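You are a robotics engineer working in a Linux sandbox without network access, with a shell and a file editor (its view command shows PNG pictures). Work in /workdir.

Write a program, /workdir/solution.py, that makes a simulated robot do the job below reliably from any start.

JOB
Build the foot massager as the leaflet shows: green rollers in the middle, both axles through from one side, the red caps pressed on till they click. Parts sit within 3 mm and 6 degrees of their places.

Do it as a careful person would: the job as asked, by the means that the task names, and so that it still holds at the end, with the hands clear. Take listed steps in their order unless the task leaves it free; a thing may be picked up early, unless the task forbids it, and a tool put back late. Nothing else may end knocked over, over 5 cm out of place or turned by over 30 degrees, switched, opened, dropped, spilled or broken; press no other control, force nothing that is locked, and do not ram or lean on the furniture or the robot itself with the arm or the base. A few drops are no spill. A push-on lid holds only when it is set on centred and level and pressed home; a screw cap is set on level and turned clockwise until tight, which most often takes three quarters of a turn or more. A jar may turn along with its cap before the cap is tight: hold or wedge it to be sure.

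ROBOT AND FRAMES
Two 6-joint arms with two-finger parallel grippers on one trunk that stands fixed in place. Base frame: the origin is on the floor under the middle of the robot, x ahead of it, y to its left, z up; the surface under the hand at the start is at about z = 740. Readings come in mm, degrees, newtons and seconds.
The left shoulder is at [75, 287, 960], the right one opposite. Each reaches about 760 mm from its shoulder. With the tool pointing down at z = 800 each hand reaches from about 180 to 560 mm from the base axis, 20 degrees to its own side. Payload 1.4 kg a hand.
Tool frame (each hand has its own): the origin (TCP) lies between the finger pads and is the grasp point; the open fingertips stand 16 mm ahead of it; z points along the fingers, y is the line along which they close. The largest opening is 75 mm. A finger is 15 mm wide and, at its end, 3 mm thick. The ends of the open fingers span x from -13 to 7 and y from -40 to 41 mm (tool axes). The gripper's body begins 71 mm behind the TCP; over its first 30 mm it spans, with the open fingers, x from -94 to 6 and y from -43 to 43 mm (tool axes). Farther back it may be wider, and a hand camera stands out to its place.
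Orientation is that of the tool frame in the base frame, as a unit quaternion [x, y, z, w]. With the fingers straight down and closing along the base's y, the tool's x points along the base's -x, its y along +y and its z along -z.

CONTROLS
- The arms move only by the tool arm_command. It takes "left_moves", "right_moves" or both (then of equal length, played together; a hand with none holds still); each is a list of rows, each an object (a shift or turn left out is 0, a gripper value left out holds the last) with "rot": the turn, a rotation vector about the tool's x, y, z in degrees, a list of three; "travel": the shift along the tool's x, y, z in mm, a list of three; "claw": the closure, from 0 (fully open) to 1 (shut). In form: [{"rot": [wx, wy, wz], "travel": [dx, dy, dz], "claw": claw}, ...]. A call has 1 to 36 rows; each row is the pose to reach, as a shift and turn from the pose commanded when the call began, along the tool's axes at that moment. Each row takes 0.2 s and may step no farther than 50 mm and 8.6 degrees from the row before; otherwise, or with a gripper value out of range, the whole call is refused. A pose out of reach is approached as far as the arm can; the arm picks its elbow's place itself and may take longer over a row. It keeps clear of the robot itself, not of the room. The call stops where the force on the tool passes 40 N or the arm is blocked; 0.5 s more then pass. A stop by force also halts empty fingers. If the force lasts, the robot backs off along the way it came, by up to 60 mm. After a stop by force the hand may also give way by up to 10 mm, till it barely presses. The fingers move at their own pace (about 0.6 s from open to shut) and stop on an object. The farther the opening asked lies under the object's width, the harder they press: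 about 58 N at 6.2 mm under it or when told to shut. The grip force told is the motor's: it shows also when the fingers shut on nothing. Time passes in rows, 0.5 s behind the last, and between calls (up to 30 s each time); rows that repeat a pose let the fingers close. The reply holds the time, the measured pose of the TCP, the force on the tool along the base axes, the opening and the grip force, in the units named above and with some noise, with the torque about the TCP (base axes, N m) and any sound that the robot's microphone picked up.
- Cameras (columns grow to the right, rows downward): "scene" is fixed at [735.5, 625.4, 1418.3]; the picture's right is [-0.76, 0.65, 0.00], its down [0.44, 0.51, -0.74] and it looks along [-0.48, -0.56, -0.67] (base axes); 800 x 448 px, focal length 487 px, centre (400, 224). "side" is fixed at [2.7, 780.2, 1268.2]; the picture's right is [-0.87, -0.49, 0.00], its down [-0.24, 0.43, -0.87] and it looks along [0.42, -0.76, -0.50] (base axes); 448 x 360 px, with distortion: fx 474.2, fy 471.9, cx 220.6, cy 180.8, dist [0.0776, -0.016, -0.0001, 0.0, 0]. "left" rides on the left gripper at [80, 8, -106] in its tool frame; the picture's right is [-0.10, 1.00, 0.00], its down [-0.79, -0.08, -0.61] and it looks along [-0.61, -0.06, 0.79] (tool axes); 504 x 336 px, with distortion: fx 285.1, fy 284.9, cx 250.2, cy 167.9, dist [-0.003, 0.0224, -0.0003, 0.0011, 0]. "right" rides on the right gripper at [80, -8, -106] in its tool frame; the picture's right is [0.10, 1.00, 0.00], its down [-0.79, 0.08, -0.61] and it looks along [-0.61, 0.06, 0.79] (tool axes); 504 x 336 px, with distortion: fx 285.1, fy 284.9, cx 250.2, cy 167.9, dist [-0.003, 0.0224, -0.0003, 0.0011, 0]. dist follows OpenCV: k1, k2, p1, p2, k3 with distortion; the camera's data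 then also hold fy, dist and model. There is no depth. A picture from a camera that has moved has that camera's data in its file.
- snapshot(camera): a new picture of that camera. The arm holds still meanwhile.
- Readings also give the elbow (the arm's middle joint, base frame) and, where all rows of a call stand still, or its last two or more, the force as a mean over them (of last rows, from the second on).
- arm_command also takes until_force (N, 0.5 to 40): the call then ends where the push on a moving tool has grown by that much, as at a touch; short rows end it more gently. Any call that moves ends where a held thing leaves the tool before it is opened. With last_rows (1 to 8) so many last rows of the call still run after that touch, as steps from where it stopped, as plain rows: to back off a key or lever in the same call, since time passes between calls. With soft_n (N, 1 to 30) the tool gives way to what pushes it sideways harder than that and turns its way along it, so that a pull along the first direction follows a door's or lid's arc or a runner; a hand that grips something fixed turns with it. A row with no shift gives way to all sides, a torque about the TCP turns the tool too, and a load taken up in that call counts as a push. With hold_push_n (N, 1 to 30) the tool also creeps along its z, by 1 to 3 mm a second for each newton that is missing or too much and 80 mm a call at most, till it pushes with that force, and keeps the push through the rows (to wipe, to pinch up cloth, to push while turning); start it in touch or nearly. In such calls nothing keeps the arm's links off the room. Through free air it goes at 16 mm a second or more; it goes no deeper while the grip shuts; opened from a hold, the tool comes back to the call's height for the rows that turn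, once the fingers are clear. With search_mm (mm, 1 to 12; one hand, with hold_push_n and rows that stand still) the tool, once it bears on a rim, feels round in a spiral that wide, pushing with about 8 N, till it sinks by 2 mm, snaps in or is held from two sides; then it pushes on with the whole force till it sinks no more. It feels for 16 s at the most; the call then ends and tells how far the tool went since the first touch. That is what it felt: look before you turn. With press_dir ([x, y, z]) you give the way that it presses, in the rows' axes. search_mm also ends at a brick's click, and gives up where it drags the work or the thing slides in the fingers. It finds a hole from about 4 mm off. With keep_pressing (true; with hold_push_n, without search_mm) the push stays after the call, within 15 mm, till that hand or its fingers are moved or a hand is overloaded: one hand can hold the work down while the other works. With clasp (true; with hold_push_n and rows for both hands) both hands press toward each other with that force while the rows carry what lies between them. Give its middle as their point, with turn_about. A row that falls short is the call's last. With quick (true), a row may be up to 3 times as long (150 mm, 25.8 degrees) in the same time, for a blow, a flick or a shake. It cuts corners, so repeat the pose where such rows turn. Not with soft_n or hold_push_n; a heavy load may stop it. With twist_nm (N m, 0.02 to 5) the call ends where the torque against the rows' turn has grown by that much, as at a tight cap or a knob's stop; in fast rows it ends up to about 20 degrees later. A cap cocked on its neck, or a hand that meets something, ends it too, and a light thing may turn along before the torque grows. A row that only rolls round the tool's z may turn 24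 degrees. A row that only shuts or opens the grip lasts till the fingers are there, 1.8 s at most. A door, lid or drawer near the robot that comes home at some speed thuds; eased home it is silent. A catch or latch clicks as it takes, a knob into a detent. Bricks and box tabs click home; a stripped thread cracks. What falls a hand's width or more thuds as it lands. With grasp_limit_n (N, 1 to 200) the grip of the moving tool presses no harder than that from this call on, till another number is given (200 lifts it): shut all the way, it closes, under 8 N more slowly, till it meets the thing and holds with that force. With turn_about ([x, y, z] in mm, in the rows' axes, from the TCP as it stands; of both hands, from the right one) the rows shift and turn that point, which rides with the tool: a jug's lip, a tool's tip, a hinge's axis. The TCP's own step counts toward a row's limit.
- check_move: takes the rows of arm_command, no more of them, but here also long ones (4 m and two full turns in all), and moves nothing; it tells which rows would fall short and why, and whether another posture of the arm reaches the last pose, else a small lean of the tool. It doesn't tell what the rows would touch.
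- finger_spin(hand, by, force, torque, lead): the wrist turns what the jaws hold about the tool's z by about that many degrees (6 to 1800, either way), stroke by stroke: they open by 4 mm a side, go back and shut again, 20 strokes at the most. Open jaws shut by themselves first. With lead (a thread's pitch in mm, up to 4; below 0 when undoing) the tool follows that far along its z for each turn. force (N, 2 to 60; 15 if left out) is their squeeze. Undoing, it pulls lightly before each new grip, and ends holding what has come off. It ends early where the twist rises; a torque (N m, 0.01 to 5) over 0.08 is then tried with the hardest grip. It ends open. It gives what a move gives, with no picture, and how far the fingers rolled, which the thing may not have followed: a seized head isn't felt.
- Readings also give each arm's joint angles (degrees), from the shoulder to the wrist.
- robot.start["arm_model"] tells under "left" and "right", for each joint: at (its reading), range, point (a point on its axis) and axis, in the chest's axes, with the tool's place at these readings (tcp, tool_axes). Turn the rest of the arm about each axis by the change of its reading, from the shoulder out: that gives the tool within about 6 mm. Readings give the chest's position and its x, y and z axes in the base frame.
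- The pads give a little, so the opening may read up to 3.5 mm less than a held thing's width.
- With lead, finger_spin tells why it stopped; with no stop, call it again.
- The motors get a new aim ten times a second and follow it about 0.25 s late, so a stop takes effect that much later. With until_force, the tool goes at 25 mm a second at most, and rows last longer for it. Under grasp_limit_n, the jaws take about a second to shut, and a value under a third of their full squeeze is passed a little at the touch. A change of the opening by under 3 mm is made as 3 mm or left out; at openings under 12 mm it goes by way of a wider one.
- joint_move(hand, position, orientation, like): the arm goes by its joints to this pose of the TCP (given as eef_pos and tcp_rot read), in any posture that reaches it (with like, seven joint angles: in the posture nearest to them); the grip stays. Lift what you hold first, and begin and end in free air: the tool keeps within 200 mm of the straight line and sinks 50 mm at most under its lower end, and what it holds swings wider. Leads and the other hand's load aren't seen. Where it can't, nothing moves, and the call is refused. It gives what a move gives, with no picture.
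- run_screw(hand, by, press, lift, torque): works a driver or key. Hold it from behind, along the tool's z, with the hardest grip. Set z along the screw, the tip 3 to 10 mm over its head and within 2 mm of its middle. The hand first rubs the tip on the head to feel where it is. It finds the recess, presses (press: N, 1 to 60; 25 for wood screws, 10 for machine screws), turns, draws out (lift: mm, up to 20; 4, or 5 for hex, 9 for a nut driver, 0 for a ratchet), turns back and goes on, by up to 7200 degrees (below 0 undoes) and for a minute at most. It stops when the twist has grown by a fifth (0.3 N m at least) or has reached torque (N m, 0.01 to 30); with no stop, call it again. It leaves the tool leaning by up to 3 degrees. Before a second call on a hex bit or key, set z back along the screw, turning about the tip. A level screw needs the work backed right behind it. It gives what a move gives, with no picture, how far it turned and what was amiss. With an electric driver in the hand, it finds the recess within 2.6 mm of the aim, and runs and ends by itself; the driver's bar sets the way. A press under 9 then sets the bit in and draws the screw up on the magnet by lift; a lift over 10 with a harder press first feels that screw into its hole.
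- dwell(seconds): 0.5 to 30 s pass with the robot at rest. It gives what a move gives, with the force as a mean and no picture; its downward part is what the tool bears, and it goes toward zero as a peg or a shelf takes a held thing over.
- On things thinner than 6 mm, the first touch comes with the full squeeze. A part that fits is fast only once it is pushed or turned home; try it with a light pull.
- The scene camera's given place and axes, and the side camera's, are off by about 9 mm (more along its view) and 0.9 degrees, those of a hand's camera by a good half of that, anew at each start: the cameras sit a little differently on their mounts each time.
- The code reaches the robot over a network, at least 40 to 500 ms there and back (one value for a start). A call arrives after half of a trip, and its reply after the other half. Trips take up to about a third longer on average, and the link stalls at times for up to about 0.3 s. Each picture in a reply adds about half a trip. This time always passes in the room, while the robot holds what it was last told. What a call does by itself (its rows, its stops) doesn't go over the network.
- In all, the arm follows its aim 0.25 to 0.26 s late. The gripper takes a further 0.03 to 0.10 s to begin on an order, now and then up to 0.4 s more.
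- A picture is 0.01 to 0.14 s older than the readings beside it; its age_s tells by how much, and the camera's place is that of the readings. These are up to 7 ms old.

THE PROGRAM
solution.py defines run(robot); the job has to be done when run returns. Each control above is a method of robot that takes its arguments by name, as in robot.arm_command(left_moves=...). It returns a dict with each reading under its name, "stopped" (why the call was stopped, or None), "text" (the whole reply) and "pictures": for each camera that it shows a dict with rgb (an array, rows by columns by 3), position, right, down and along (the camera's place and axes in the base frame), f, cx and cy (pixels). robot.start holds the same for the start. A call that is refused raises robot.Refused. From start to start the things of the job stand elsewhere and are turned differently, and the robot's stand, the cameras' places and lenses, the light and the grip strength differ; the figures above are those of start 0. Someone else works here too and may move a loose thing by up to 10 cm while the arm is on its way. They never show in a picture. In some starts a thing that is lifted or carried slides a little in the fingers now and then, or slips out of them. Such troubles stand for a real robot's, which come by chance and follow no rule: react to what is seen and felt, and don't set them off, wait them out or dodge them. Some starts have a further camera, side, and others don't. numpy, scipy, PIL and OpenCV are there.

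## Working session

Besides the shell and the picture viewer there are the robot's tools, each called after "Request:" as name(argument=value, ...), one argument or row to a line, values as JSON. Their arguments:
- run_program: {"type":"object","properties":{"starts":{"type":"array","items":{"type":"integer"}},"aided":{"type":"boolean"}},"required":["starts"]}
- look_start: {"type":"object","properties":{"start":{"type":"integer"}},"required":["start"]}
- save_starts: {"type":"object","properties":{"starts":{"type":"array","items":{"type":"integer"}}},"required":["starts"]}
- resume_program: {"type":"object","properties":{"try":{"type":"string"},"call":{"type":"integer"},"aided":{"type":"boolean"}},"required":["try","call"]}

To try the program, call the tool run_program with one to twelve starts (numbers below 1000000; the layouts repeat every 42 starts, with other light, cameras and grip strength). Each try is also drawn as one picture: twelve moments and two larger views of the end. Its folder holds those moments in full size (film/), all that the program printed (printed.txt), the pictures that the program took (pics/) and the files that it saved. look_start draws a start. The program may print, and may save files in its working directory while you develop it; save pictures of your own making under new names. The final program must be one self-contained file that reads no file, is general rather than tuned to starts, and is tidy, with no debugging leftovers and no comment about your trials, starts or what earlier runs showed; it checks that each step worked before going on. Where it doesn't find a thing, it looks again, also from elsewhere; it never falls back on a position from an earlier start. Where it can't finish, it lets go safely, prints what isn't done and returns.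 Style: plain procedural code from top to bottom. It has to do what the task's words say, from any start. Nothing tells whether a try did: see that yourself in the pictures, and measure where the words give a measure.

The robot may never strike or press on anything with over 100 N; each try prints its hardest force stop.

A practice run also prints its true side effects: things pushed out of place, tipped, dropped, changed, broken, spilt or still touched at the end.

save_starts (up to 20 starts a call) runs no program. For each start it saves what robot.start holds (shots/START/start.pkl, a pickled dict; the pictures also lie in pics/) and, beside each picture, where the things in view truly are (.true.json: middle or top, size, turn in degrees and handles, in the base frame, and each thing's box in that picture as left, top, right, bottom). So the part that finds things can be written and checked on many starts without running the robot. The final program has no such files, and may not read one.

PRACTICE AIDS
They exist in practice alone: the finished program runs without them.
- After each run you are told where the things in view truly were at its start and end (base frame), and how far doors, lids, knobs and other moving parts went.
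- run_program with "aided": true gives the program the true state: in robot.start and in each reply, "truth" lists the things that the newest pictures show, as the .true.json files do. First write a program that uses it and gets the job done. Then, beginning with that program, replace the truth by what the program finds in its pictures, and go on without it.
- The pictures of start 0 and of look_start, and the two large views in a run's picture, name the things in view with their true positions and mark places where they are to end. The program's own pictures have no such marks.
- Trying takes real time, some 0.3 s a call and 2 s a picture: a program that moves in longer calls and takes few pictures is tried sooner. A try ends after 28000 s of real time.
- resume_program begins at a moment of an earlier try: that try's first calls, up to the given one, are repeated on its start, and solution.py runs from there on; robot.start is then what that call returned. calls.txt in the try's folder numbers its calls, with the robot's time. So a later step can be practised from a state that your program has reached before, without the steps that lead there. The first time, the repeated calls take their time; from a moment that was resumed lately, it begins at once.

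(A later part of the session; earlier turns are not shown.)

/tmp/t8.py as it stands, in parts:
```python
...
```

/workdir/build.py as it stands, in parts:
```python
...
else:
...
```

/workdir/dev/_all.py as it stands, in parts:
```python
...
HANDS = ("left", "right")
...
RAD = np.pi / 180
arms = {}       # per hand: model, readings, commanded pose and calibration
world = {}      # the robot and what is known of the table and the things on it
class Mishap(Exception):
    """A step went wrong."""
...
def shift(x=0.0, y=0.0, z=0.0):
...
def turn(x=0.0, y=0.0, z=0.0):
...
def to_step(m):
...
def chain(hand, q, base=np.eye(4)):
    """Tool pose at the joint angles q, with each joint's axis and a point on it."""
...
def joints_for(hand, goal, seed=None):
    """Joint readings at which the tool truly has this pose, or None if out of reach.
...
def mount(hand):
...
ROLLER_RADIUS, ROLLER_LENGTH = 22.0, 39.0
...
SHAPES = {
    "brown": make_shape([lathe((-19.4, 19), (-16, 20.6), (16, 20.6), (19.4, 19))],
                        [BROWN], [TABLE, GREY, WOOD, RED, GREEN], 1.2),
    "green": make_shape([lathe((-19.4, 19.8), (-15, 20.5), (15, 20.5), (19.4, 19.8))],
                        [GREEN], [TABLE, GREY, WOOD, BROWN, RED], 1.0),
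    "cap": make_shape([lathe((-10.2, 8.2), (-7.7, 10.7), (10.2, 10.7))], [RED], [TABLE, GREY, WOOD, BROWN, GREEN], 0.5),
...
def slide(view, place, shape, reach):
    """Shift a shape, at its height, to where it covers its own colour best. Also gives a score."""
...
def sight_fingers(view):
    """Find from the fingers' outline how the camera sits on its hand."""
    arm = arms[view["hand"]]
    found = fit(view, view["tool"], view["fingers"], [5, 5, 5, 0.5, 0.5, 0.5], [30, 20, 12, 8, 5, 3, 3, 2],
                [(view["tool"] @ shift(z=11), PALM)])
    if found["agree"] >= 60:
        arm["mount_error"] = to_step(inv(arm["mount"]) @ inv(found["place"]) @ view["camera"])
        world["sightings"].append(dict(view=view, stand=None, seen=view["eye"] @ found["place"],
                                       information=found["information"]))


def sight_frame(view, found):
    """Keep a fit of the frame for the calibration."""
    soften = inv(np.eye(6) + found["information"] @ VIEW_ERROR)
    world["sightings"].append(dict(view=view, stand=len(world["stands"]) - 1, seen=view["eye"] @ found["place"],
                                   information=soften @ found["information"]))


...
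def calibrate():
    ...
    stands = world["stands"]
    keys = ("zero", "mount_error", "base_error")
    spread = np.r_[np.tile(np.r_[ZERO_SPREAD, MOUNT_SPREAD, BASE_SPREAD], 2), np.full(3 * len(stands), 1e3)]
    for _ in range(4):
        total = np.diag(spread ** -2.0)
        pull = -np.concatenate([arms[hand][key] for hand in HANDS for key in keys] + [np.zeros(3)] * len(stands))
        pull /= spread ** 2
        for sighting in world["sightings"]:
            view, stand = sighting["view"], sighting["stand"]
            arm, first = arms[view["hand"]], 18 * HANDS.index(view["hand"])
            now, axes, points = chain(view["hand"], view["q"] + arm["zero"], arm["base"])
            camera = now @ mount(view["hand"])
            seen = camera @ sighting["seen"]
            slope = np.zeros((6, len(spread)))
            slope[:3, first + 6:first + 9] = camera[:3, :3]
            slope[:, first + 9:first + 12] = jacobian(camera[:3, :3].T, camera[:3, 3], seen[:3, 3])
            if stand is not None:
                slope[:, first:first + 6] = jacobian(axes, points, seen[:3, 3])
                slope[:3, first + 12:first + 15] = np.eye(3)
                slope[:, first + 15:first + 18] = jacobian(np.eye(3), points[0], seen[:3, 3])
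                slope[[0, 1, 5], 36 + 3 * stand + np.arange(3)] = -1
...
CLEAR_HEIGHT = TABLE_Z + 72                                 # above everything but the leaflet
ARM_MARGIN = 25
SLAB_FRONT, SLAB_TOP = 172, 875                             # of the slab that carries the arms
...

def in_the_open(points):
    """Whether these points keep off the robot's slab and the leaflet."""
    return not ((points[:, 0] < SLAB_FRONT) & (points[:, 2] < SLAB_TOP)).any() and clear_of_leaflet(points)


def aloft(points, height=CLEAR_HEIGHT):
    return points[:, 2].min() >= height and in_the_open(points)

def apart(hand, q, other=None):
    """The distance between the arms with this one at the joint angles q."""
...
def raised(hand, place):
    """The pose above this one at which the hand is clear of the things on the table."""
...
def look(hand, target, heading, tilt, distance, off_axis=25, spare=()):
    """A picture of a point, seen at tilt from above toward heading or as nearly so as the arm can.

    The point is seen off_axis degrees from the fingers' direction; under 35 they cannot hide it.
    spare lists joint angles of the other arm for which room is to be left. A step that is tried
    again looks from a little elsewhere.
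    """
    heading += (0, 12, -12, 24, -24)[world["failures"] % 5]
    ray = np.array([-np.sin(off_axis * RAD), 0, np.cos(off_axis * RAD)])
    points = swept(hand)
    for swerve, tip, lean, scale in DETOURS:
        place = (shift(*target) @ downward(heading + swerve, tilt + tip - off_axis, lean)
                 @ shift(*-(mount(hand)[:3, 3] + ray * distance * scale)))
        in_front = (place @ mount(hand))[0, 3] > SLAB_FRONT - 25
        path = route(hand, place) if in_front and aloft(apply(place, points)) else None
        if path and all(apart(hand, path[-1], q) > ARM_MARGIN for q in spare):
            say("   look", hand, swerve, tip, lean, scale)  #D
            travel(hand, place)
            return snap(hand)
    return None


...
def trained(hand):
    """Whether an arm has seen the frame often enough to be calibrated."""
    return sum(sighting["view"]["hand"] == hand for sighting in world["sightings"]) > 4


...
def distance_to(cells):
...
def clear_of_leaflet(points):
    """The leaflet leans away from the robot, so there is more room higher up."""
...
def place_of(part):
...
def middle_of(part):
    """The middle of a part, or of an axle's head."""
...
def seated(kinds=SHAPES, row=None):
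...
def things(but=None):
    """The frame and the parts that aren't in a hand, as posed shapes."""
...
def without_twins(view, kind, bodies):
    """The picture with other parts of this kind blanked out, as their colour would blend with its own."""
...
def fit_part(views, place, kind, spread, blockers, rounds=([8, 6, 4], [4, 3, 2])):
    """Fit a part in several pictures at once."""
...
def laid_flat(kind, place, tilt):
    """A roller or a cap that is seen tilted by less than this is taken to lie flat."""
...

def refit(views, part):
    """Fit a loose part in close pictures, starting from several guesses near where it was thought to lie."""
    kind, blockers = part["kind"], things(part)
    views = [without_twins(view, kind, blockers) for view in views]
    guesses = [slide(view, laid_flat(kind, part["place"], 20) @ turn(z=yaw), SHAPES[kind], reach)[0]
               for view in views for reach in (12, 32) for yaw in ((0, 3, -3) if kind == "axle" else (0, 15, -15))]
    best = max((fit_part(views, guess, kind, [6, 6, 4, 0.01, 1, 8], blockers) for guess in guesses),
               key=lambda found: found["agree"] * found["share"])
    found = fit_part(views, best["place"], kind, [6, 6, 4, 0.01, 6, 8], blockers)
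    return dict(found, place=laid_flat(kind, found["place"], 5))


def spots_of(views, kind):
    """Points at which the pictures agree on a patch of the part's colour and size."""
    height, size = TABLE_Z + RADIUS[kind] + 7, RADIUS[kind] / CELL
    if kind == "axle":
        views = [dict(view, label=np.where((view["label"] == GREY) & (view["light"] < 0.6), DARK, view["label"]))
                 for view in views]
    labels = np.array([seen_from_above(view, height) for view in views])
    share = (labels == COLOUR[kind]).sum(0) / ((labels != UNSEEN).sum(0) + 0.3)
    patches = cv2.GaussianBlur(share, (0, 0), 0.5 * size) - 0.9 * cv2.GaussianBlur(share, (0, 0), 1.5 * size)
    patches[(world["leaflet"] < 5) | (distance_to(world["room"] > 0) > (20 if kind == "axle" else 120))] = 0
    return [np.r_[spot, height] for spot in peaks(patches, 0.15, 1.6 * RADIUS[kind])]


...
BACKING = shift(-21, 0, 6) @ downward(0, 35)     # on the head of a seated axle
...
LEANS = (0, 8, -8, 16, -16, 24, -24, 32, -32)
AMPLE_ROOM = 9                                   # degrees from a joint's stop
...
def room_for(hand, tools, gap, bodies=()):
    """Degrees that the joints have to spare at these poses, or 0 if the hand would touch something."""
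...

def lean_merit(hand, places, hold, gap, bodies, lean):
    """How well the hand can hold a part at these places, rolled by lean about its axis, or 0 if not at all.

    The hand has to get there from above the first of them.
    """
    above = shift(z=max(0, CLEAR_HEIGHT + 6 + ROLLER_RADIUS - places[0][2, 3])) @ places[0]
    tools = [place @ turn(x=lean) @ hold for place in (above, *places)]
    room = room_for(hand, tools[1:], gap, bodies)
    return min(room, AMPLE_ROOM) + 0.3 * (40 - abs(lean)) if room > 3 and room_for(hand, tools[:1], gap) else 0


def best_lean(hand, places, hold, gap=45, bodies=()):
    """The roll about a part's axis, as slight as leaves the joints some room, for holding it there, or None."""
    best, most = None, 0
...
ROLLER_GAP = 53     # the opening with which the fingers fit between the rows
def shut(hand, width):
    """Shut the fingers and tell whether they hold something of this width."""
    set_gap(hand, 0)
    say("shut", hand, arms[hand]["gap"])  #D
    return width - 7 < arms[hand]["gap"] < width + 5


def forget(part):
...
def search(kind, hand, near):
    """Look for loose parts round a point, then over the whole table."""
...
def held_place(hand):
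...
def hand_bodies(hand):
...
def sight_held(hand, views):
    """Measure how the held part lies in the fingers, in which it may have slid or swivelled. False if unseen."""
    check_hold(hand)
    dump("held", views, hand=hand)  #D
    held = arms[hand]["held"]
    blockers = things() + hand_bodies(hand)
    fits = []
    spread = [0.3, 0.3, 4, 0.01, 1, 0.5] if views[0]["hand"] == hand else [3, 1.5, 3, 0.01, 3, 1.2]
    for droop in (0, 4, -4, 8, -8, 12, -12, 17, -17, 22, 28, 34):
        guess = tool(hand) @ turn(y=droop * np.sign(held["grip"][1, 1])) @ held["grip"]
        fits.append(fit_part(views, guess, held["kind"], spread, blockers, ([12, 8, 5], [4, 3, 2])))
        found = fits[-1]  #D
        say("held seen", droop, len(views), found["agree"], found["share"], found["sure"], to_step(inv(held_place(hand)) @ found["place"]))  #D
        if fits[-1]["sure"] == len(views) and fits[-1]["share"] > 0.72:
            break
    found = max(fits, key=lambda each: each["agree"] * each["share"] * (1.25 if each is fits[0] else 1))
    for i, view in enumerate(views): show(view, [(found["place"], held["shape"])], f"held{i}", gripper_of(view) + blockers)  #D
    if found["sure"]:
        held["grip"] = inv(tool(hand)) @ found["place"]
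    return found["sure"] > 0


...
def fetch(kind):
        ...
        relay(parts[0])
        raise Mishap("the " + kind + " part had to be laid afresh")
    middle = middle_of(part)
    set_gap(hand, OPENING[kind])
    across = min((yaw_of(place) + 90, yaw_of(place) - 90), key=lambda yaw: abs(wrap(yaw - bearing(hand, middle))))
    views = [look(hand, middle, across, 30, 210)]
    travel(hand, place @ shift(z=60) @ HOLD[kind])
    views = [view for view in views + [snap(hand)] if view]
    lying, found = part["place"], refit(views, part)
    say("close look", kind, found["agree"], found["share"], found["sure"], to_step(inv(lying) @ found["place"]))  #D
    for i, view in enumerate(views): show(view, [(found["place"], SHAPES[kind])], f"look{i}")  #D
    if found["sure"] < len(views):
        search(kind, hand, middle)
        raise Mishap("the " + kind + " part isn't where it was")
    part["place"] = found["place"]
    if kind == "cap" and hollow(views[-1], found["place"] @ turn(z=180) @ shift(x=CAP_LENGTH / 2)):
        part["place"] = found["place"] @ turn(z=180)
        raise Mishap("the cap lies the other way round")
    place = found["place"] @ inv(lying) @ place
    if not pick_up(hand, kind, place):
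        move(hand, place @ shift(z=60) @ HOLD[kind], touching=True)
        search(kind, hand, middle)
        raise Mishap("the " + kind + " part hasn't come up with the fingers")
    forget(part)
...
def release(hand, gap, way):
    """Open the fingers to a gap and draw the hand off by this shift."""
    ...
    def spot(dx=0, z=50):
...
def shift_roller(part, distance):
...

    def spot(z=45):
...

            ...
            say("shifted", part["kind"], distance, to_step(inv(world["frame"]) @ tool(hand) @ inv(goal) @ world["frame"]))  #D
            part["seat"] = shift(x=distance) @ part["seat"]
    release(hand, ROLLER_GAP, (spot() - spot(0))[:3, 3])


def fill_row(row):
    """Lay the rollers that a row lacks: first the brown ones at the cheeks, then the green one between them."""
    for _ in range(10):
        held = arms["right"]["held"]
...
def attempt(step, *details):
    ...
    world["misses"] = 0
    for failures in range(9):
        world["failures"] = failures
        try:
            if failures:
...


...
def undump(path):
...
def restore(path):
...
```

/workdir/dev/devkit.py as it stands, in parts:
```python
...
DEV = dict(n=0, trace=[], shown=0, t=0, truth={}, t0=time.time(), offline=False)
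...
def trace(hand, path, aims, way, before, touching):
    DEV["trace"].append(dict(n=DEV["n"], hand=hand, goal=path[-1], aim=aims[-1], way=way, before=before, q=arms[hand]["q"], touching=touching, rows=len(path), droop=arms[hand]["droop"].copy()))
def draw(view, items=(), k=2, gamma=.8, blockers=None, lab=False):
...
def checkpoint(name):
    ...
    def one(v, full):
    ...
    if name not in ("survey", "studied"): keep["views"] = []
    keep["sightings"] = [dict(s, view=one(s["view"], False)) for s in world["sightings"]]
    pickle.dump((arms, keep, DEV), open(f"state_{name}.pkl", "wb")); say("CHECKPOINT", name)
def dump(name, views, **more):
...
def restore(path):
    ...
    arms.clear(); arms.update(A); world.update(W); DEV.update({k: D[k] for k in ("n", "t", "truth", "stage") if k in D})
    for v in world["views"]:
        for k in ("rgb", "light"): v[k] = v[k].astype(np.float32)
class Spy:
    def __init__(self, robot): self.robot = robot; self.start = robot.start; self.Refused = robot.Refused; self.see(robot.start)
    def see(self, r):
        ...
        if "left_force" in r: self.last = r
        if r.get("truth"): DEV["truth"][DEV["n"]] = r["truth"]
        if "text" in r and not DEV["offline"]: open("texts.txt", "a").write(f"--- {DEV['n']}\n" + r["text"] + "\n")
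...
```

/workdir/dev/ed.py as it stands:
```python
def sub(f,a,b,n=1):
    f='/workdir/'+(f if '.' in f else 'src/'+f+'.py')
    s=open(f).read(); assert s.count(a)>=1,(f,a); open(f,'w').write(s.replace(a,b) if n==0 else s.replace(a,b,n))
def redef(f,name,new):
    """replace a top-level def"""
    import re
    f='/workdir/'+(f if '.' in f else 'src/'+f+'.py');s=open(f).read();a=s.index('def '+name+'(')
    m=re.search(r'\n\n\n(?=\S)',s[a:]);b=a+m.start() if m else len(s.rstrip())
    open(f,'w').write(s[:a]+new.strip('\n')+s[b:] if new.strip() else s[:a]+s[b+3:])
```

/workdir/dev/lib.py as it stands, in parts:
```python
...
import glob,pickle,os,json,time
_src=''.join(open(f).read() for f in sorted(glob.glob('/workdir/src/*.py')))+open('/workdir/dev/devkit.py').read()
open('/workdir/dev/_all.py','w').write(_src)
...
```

View /tmp/a.png

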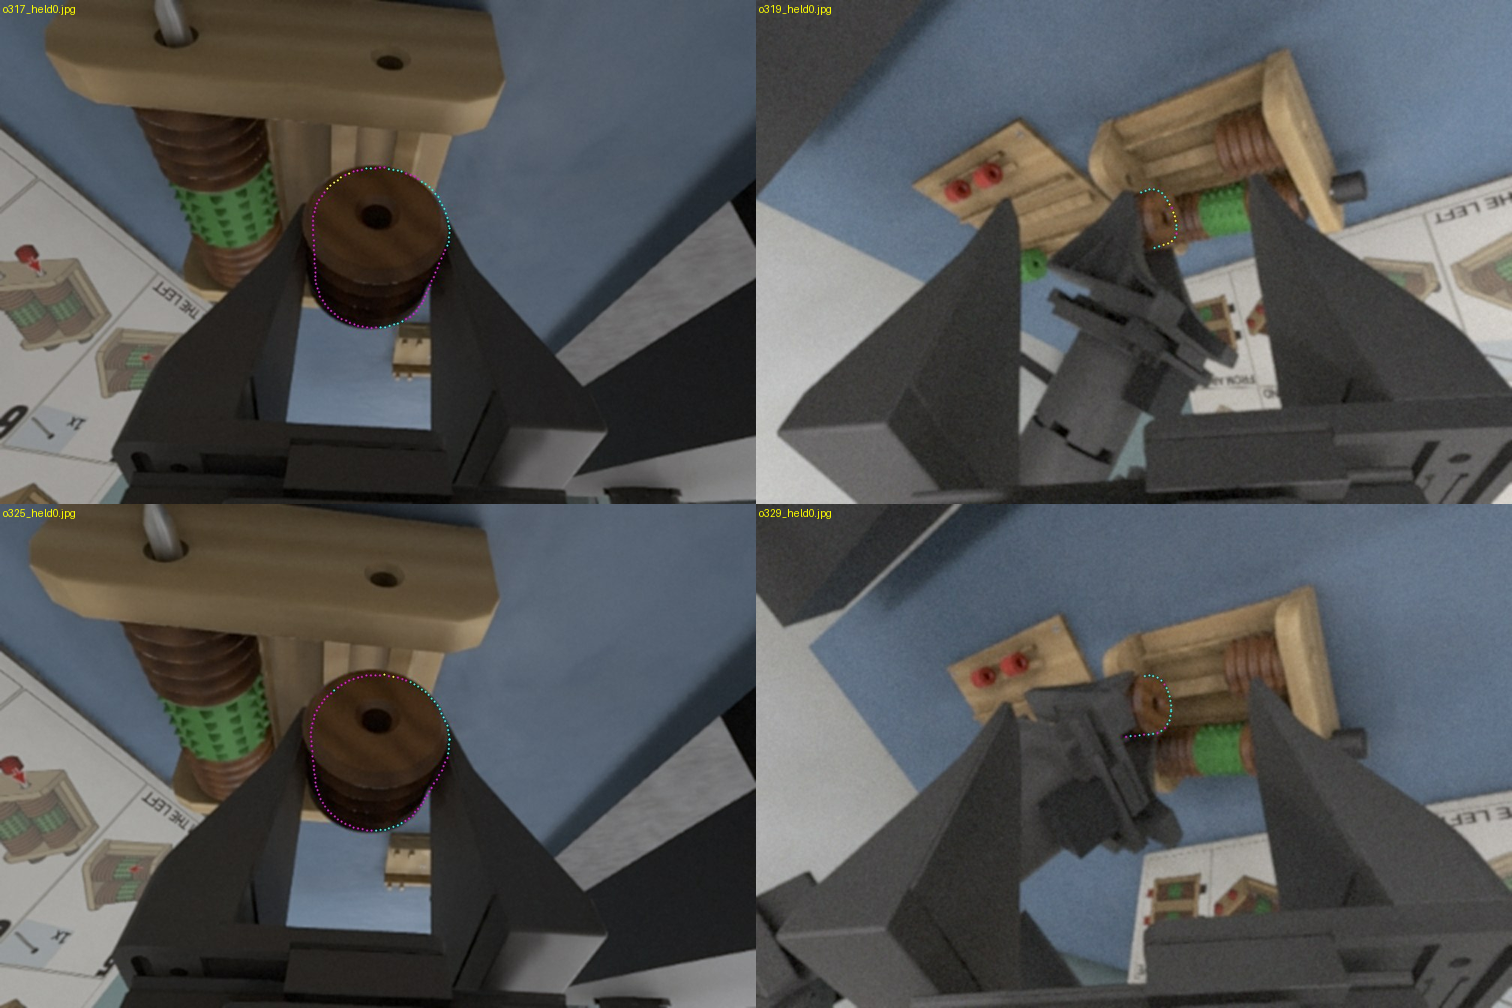

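```bash
cd /workdir && python3 - <<'E'
import sys; sys.path.insert(0,'/workdir/dev')
from lib import *
d='/workdir/runs/041_start5/'
restore(d+'state_mishap725.pkl'); world['failures']=0
part=seated(['axle'],-1)[0]
print(arms['left']['limits'].T)
for lean in LEANS:
    places=[world['frame']@part["seat"] @ shift(x) for x in (-25, 0)]
    g=place_of(part) @ turn(x=lean) @ shift(-25, 0, 45) @ BACKING
    over=raised('left',g); end=joints_for('left',over)
    print(lean,lean_merit('left',places,BACKING,40,things()[:1],lean),over[:3,3],g[:3,3],end, None if end is None else apart('left',end), [joints_for('left',p@turn(x=lean)@BACKING) for p in places])
E
grep -h 'held seen 0 1' runs/0{39,40,41}*/log.txt | awk '{print $8}' | sort -n | awk '{a[NR]=$1} END{for(i=1;i<=20;i++) printf "%s ", a[int(NR*i/100)+1]; print NR}'
```

```text
[[-148.  -88.    2.  -88.    2. -118.]
 [ 173.  118.  175.   88.  178.  118.]]
0 0 [352.45 247.96 834.26] [352.45 247.96 826.  ] None None [None, array([   4.39,   28.75,  119.37,   40.66,   57.52, -115.07])]
8 0 [345.85 250.56 839.74] [345.85 250.56 825.5 ] None None [None, None]
-8 0 [359.05 245.35 839.74] [359.05 245.35 825.5 ] None None [None, array([   5.61,   34.22,  111.01,   50.1 ,   59.43, -112.99])]
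16 0 [339.38 253.12 844.79] [339.38 253.12 824.02] None None [None, None]
-16 10.281167756102558 [365.53 242.8  844.79] [365.53 242.8  824.02] [   3.39   36.67   91.63   75.33   62.51 -114.31] 170.50849439276635 [array([   2.79,   42.05,   99.35,   62.52,   62.78, -114.92]), array([   6.66,   40.29,  102.33,   59.38,   61.06, -110.96])]
24 0 [333.16 255.57 849.33] [333.16 255.57 821.59] None None [None, None]
-24 10.348309845172768 [371.75 240.34 849.33] [371.75 240.34 821.59] None None [array([   3.87,   48.54,   90.33,   71.51,   64.43, -112.45]), array([   7.55,   46.85,   93.3 ,   68.63,   62.42, -108.99])]
32 0 [327.31 257.88 853.25] [327.31 257.88 818.25] None None [None, None]
-32 0 [377.59 238.04 853.25] [377.59 238.04 818.25] None None [array([   4.79,   55.54,   80.79,   80.65,   65.81, -110.06]), array([   8.3 ,   53.88,   83.83,   77.94,   63.57, -107.07])]
0.00 0.00 0.00 0.18 0.40 0.41 0.46 0.50 0.51 0.54 0.57 0.57 0.59 0.61 0.62 0.64 0.65 0.67 0.68 0.70 264
```

```bash
cd /workdir && cat > /tmp/u2.py <<'E'
import sys; sys.path.insert(0,'/workdir/dev')
from lib import *
rows=[]
for f in sorted(glob.glob('/workdir/runs/04[01]*/d*_held.pkl')):
    V,more=undump(f); hand=more['hand']; held=arms[hand]['held']
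    if V[0]['hand']!=hand: continue
    blockers = things() + hand_bodies(hand)
    out=[]
    for spread,rounds in (([0.3, 0.3, 4, 0.01, 1, 0.5],([12, 8, 5], [4, 3, 2])),([0.3, 1.0, 4, 0.01, 1, 0.5],([12, 8, 5], [4, 3, 2])),([0.6, 1.0, 4, 0.01, 1, 0.5],([12, 8, 5], [5, 4, 4]))):
        F=fit_part(V, held_place(hand), held['kind'], spread, blockers, rounds)
        out+= [F['agree'],F['share'],*to_step(inv(held_place(hand))@F['place'])[:3]]
    rows.append(out)
    if min(out[1::5])<0.62: print(f[14:],held['kind'],round(arms[hand]['gap'],1),np.array(out).round(2))
rows=np.array(rows); print(len(rows)); print(np.percentile(rows,[5,25,50,75,95],axis=0))
E
python3 /tmp/u2.py
```

```text
040_start24/d168_held.pkl brown 42.9 [56.    0.64 -0.05 -0.08  1.   59.    0.63 -0.08 -0.43  1.06 57.    0.58 -0.26 -0.34  1.16]
040_start37/d236_held.pkl green 42.8 [52.    0.57  0.22 -0.13  2.04 59.    0.61  0.24 -0.92  2.63 65.    0.68  0.89 -0.98  2.1 ]
040_start5/d260_held.pkl brown 42.8 [43.    0.64 -0.12  0.01 -0.32 41.    0.66 -0.08  0.36 -0.47 37.    0.58 -0.38  0.32 -0.22]
040_start5/d332_held.pkl brown 42.8 [40.    0.7  -0.1   0.01 -0.38 38.    0.66 -0.07  0.37 -0.43 37.    0.61 -0.34  0.27 -0.09]
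040_start5/d401_held.pkl brown 42.8 [35.    0.64 -0.09  0.01 -0.   37.    0.69 -0.06  0.39  0.04 34.    0.61 -0.25  0.34  0.28]
040_start5/d477_held.pkl brown 42.8 [36.    0.62 -0.06  0.06  0.28 33.    0.58 -0.06  0.3   0.18 34.    0.59 -0.21  0.35  0.53]
040_start5/d522_held.pkl brown 42.8 [28.    0.49 -0.02 -0.03 -1.95 30.    0.49 -0.06 -0.36 -1.46 26.    0.41 -0.25 -0.38 -1.38]
041_start26/d135_held.pkl brown 38.8 [29.    0.37  0.    0.    0.   28.    0.36  0.    0.    0.   25.    0.32  0.    0.    0.  ]
041_start32/d146_held.pkl brown 42.9 [46.    0.55 -0.05 -0.06 -0.58 46.    0.57 -0.07 -0.29 -0.51 47.    0.54 -0.3  -0.3  -0.42]
041_start34/d139_held.pkl brown 42.9 [34.    0.48 -0.04 -0.11  0.9  45.    0.69 -0.06 -1.16  1.22 37.    0.55 -0.23 -1.28  1.39]
041_start34/d317_held.pkl brown 42.9 [33.    0.51  0.03 -0.09  0.75 30.    0.55 -0.02 -0.7   0.79 32.    0.54 -0.08 -0.75  0.89]
041_start34/d325_held.pkl brown 42.9 [26.    0.4   0.01 -0.05  0.87 26.    0.43 -0.02 -0.5   0.87 29.    0.48 -0.17 -0.72  1.07]
041_start36/d141_held.pkl brown 43.0 [48.    0.64 -0.11  0.03 -1.55 49.    0.66 -0.11  0.16 -1.59 44.    0.59 -0.4   0.25 -1.37]
131
[[35.5   0.6  -0.19 -0.17 -1.69 37.5   0.62 -0.21 -0.95 -1.56 35.    0.58 -0.77 -1.05 -1.35]
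 [54.    0.76 -0.13 -0.1  -0.36 53.    0.8  -0.13 -0.56 -0.38 51.    0.75 -0.51 -0.65 -0.22]
 [65.    0.83 -0.07 -0.03  0.28 70.    0.84 -0.08 -0.16  0.3  72.    0.82 -0.33 -0.22  0.43]
 [79.    0.86  0.07  0.03  1.16 82.    0.88  0.08  0.26  1.21 80.    0.85  0.25  0.22  1.27]
 [89.5   0.92  0.18  0.13  2.58 90.    0.94  0.2   0.82  2.64 87.    0.91  0.69  0.82  2.83]]
```

```bash
cd /workdir && grep -h ' shut ' runs/0{3[5-9],4[01]}*/log.txt | awk '{printf "%d\n", $5}' | sort -n | uniq -c | tr '\n' ';'; echo; grep -h ' laid ' runs/0{39,40,41}*/log.txt | grep -v MISHAP | tr -d '[]' | awk '{print $NF}' | sort -n | awk '{a[NR]=$1} END{print a[1],a[int(NR/2)],a[NR-8],a[NR-7],a[NR-6],a[NR-5],a[NR-4],a[NR-3],a[NR-2],a[NR-1],a[NR],NR}'; grep -H ' shut ' runs/0{3[5-9],4[01]}*/log.txt | awk '($5>36 && $5<42) || ($5>14.5 && $5<20)' | cut -c1-120
```

```text
      1 0;      1 6;     67 13;     17 14;    143 20;     41 21;      6 22;      3 23;      7 38;      1 39;    268 42;     98 43;      1 44;      1 47;
-110.0 34.6 36.8 36.9 37.3 37.8 37.9 38.2 38.9 39.6 45.1 168
runs/039_start9/log.txt:[421 895s] shut right 38.70
runs/039_start9/log.txt:[490 1035s] shut right 38.70
runs/040_start10/log.txt:[511 777s] shut right 39.50
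runs/041_start26/log.txt:[131 261s] shut right 38.80
runs/041_start26/log.txt:[278 464s] shut right 38.70
runs/041_start26/log.txt:[311 509s] shut right 38.70
runs/041_start26/log.txt:[358 577s] shut right 38.70
runs/041_start26/log.txt:[390 621s] shut right 38.70
```

```bash
cd /workdir && cp -r src /tmp/src_bak5 && python3 - <<'E'
import sys; sys.path.insert(0,'dev')
from ed import *
# 1 close look tries turned and standing guesses
redef('g_parts','refit','''
def refit(views, part):
    """Fit a loose part in close pictures, starting from several guesses near where it was thought to lie.

    From afar, a roller or a cap looks much the same however it is turned.
    """
    kind, blockers, lying = part["kind"], things(part), laid_flat(part["kind"], part["place"], 20)
    views = [without_twins(view, kind, blockers) for view in views]
    turns = [turn(z=yaw) for yaw in ((0, 3, -3) if kind == "axle" else (0, 15, -15, 50, -50, 90))]
    guesses = [slide(view, lying @ each, SHAPES[kind], reach)[0]
               for view in views for reach in (12, 32) for each in turns + [turn(y=90)] * (kind != "axle")]
    best = max((fit_part(views, guess, kind, [6, 6, 4, 0.01, 1, 8], blockers) for guess in guesses),
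               key=lambda found: found["agree"] * found["share"] * (1 if aligned(found["place"], lying) else 0.85))
    found = fit_part(views, best["place"], kind, [6, 6, 4, 0.01, 6, 8], blockers)
    return dict(found, place=laid_flat(kind, found["place"], 5))
''')
sub('g_parts','def refit(','''def aligned(a, b):
    return a[:3, 0] @ b[:3, 0] > np.cos(30 * RAD)


def refit(''')
sub('i_handling','''    lying, found = part["place"], refit(views, part)
''','''    dump("look", views, index=[each is part for each in world["parts"]].index(True))  #D
    lying, found = part["place"], refit(views, part)
''')
sub('i_handling','''    part["place"] = found["place"]
    if kind == "cap"''','''    part["place"] = found["place"]
    if not aligned(found["place"], lying):
        raise Mishap("the " + kind + " part lies otherwise than it seemed")
    if kind == "cap"''')
# 2 grip width
sub('i_handling','''    return width - 7 < arms[hand]["gap"] < width + 5''','''    return width - 3.5 < arms[hand]["gap"] < width + 5''')
sub('i_handling','spread = [0.3, 0.3, 4, 0.01, 1, 0.5] if','spread = [0.3, 1, 4, 0.01, 1, 0.5] if')
# 3 shift_roller
sub('j_steps','''            part["seat"] = shift(x=distance) @ part["seat"]
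    release(hand, ROLLER_GAP, (spot() - spot(0))[:3, 3])
''','''            part["seat"] = shift(x=distance) @ part["seat"]
        elif not seated(["axle"], np.sign(part["seat"][1, 3])):
            forget(part)
    release(hand, ROLLER_GAP, (spot() - spot(0))[:3, 3])
    if all(other is not part for other in world["parts"]):
        search(part["kind"], hand, middle_of(part))
''')
# 4 memory
sub('d_calibration','dict(view=view, stand=None, seen=view["eye"] @ found["place"],\n                                       information=found["information"]))',
 'dict(hand=view["hand"], q=view["q"], stand=None,\n                                       seen=view["eye"] @ found["place"], information=found["information"]))')
sub('d_calibration','dict(view=view, stand=len(world["stands"]) - 1, seen=view["eye"] @ found["place"],\n                                   information=soften @ found["information"]))',
 'dict(hand=view["hand"], q=view["q"], stand=len(world["stands"]) - 1,\n                                   seen=view["eye"] @ found["place"], information=soften @ found["information"]))')
sub('d_calibration','''            view, stand = sighting["view"], sighting["stand"]
            arm, first = arms[view["hand"]], 18 * HANDS.index(view["hand"])
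            now, axes, points = chain(view["hand"], view["q"] + arm["zero"], arm["base"])
            camera = now @ mount(view["hand"])
''','''            hand, stand = sighting["hand"], sighting["stand"]
            arm, first = arms[hand], 18 * HANDS.index(hand)
            now, axes, points = chain(hand, sighting["q"] + arm["zero"], arm["base"])
            camera = now @ mount(hand)
''')
sub('f_survey','sighting["view"]["hand"] == hand','sighting["hand"] == hand')
sub('dev/devkit.py','''    keep["sightings"] = [dict(s, view=one(s["view"], False)) for s in world["sightings"]]
''','')
sub('dev/devkit.py','''    for v in world["views"]:
        for k in ("rgb", "light"): v[k] = v[k].astype(np.float32)
class''','''    for s in world["sightings"]: s.update(s.pop("view", {}))
    for v in world["views"]:
        for k in ("rgb", "light"): v[k] = v[k].astype(np.float32)
class''')
sub('dev/devkit.py','''        if r.get("truth"): DEV["truth"][DEV["n"]] = r["truth"]''','''        if r.get("truth"): DEV["truth"] = {DEV["n"]: r["truth"]}''')
sub('dev/devkit.py','''    DEV["trace"].append(''','''    if 0: DEV["trace"].append(''')
sub('k_main','''    for failures in range(9):
        world["failures"] = failures
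''','''    for failures in range(14):
        world.update(failures=failures, views=[])
''')
# 5 spots
sub('g_parts','''    patches[(world["leaflet"] < 5) | (distance_to(world["room"] > 0) > (20 if kind == "axle" else 120))] = 0
''','''    bare = world["room"] > 0
    off_table = (np.cumsum(bare, 0) < 3) | (distance_to(bare) > (20 if kind == "axle" else 120))
    patches[off_table | (world["leaflet"] < 5)] = 0
''')
# 6 shoulders
redef('e_motion','in_the_open','''
def in_the_open(points):
    """Whether these points keep off the robot's slab and shoulders, and off the leaflet."""
    slab = (points[:, 0] < SLAB_FRONT) & (points[:, 2] < SLAB_TOP)
    shoulders = [norm(points - arms[hand]["points"][0] * [1, 1, 0] - [0, 0, SHOULDER_Z], axis=1) < 65 for hand in HANDS]
    return not (slab.any() or np.any(shoulders)) and clear_of_leaflet(points)
''')
E
python3 - <<'E'
import sys; sys.path.insert(0,'/workdir/dev')
from lib import *
restore('/workdir/runs/041_start34/state_mishap393.pkl'); print(arms['left']['points'])
E
```

```text
[[  60.1  300.1  919.2]
 [  79.6  304.4  960.1]
 [ 111.4  311.5 1222.1]
 [ 357.2  366.4 1207.5]
 [ 395.3  375.  1133.3]
 [ 356.4  366.7 1098.2]]
```

```bash
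cd /workdir && python3 - <<'E'
import sys; sys.path.insert(0,'dev')
from ed import *
sub('e_motion','''[norm(points - arms[hand]["points"][0] * [1, 1, 0] - [0, 0, SHOULDER_Z], axis=1) < 65 for hand in HANDS]''',
 '''[norm(points - arms[hand]["points"][0] - (0, 0, 40), axis=1) < 72 for hand in HANDS]''')
# 8 margin of looks
sub('e_motion','''        if path and all(apart(hand, path[-1], q) > ARM_MARGIN for q in spare):''',
 '''        if path and all(apart(hand, path[-1], q) > ARM_MARGIN + 8 for q in (None, *spare)):''')
# 7 room above
redef('h_frame','lean_merit','''
def lean_merit(hand, places, hold, gap, bodies, lean):
    """How well the hand can hold a part at these places, rolled by lean about its axis, or 0 if not at all.

    The hand has to get there from above the first of them.
    """
    above = shift(z=max(0, CLEAR_HEIGHT + 6 + ROLLER_RADIUS - places[0][2, 3])) @ places[0]
    above, *tools = (place @ turn(x=lean) @ hold for place in (above, *places))
    room = room_for(hand, tools, gap, bodies)
    if room > 3:
        room = min(room, 2 * room_for(hand, [raised(hand, above)], gap) - 4)
    return min(room, AMPLE_ROOM) + 0.3 * (40 - abs(lean)) if room > 3 else 0
''')
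E
cat /tmp/t1.py | head -40; python3 /tmp/t8.py 2>&1 | cut -c1-200 | awk 'NF>5 || $2!=10 || $3!=10'
```

```text
import sys; sys.path.insert(0,'/workdir/dev')
from lib import *
import lib
seen=set()
for f in sorted(glob.glob('/workdir/runs/0[34][0-9]*/state_studied.pkl'))[::-1]:
    s=f.split('/')[-2].split('start')[1]
    if s in seen: continue
    seen.add(s)
    world.clear(); restore(f); world['failures']=0
    t=time.time()
    old=[l for l in open(os.path.dirname(f)+'/log.txt') if 'work place' in l][:1]
    print(s, old[0].strip() if old else '')
    try: choose_work_place()
    except Mishap as e: print(e)
    print('   ',round(time.time()-t,1))
36 11 10 4.1 [('brown', np.float64(2.2), array([0.02, 1.  , 0.  ]), array([0.03, 1.  , 0.  ]))]
Traceback (most recent call last):
  File "/tmp/t8.py", line 18, in <module>
    o=min((q for q in old if q['kind']==p['kind']),key=lambda q:norm(middle_of(q)-middle_of(p)))
ValueError: min() iterable argument is empty
```

```bash
cd /workdir && sed -i "s/key=lambda q:norm(middle_of(q)-middle_of(p)))/key=lambda q:norm(middle_of(q)-middle_of(p)),default=p)/" /tmp/t8.py && (python3 /tmp/t8.py 2>&1 | cut -c1-200 | awk 'NF>5 || $2!=10 || $3!=10' > /tmp/o8.txt &  python3 /tmp/t1.py > /tmp/o1.txt; wait); cat /tmp/o8.txt; paste - - - < /tmp/o1.txt | sed 's/\[[0-9]* [0-9]*s\] work place//g' | cut -c1-140
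```

```text
36 11 10 4.3 [('brown', np.float64(2.2), array([0.02, 1.  , 0.  ]), array([0.03, 1.  , 0.  ]))]
31 8 10 4.3 []
22 10 10 4.3 [('brown', np.float64(2.6), array([0.03, 1.  , 0.  ]), array([-0.1 ,  0.99,  0.  ]))]
10 10 10 4.1 [('brown', np.float64(2.9), array([-0.23,  0.97,  0.  ]), array([-0.06,  1.  ,  0.  ])), ('brown', np.float64(2.1), array([0.02, 1.  , 0.  ]), array([-0.02,  1.  ,  0.  ])), ('brown', np.
15 10 10 4.4 [('brown', np.float64(2.5), array([-0.02,  1.  ,  0.  ]), array([-0.1,  1. ,  0. ]))]
28 10 10 5.0 [('brown', np.float64(3.2), array([-0.11,  0.99,  0.  ]), array([-0.,  1.,  0.]))]
11 10 10 5.6 [('green', np.float64(0.0), array([0.39, 0.92, 0.  ]), array([ 0.38,  0.89, -0.25]))]
5  [340. 130.] -110.00 8.98 6.80 8	 [340. 130.] -110.00 8.98 6.80 8	    1.6
36  [380.  10.] -105.00 11.44 11.44 8	 [380.  10.] -105.00 11.44 11.44 8	    0.5
35  [420. -20.] -120.00 12.46 3.96 8	 [420. -20.] -120.00 12.46 3.96 8	    2.4
34  [380. -60.] -95.00 2.52 2.31 8	 [380. -60.] -95.00 2.52 2.31 8	    0.6
32  [410.  70.] -95.00 9.12 6.17 8	 [410.  70.] -95.00 9.12 6.17 8	    0.7
31  [370.  90.] -115.00 7.79 5.42 8	 [370.  90.] -115.00 7.79 5.42 8	    0.6
29  [320.  90.] -80.00 10.41 6.94 8	 [320.  90.] -80.00 10.41 6.94 8	    1.0
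26  [330.  90.] -110.00 3.78 3.78 8	 [330.  90.] -110.00 3.78 3.78 8	    0.5
22  [380. 100.] -80.00 10.68 10.02 8	 [380. 100.] -80.00 10.68 10.02 8	    0.6
19  [360. -50.] -115.00 2.99 2.99 8	 [360. -50.] -115.00 2.99 2.99 8	    0.6
17  [350. 120.] -110.00 12.82 7.22 8	 [350. 120.] -110.00 12.82 7.22 8	    7.0
16  [370.  30.] -80.00 11.00 4.27 0	 [370.  30.] -80.00 11.00 4.27 0	    2.8
37  [350. 100.] -110.00 5.78 4.23 8	 [370.  90.] -110.00 14.39 5.18 8	    2.1
24  [350.  80.] -105.00 3.93 3.93 8	 [350.  80.] -105.00 3.93 3.93 8	    0.6
13  [410.  40.] -120.00 12.10 5.09 8	 [410.  40.] -120.00 12.10 5.09 8	    2.0
12  [410.  40.] -120.00 12.11 5.43 8	 [410.  40.] -120.00 12.11 5.43 8	    1.7
10  [460. -70.] -110.00 18.36 3.52 8	 [390. -70.] -125.00 14.67 3.52 8	    2.3
9  [370.  90.] -115.00 6.92 5.05 8	 [370.  80.] -115.00 7.23 5.05 8	    0.9
8  [380. -60.] -110.00 3.06 2.80 8	 [380. -60.] -110.00 3.06 2.80 8	    0.5
6  [390.  40.] -105.00 4.38 4.31 8	 [390.  40.] -105.00 4.38 4.31 8	    0.5
4  [400. -50.] -115.00 5.23 2.84 8	 [400. -50.] -115.00 5.23 2.84 8	    0.8
23  [470. -10.] -105.00 10.09 3.89 8	 [470. -10.] -105.00 10.09 3.89 8	    1.4
15  [370.  40.] -110.00 4.32 4.27 8	 [370.  40.] -110.00 4.32 4.27 8	    0.6
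28  [370. -10.] -110.00 2.68 2.68	 [370. -10.] -110.00 2.68 2.68 8	    0.5
21  [380. -10.] -110.00 3.25 3.06	 [380. -10.] -110.00 3.25 3.06 8	    0.5
11  [420. -60.] -120.00 11.16 3.62	 [420. -60.] -120.00 11.16 3.62 8	    1.7
```

```bash
cd /workdir && python3 build.py dev && df -h /workdir | tail -1 && du -sh runs
```

```text
2356 lines
/dev/vda        252G  9.9G   72G  13% /
8.1G	runs
```

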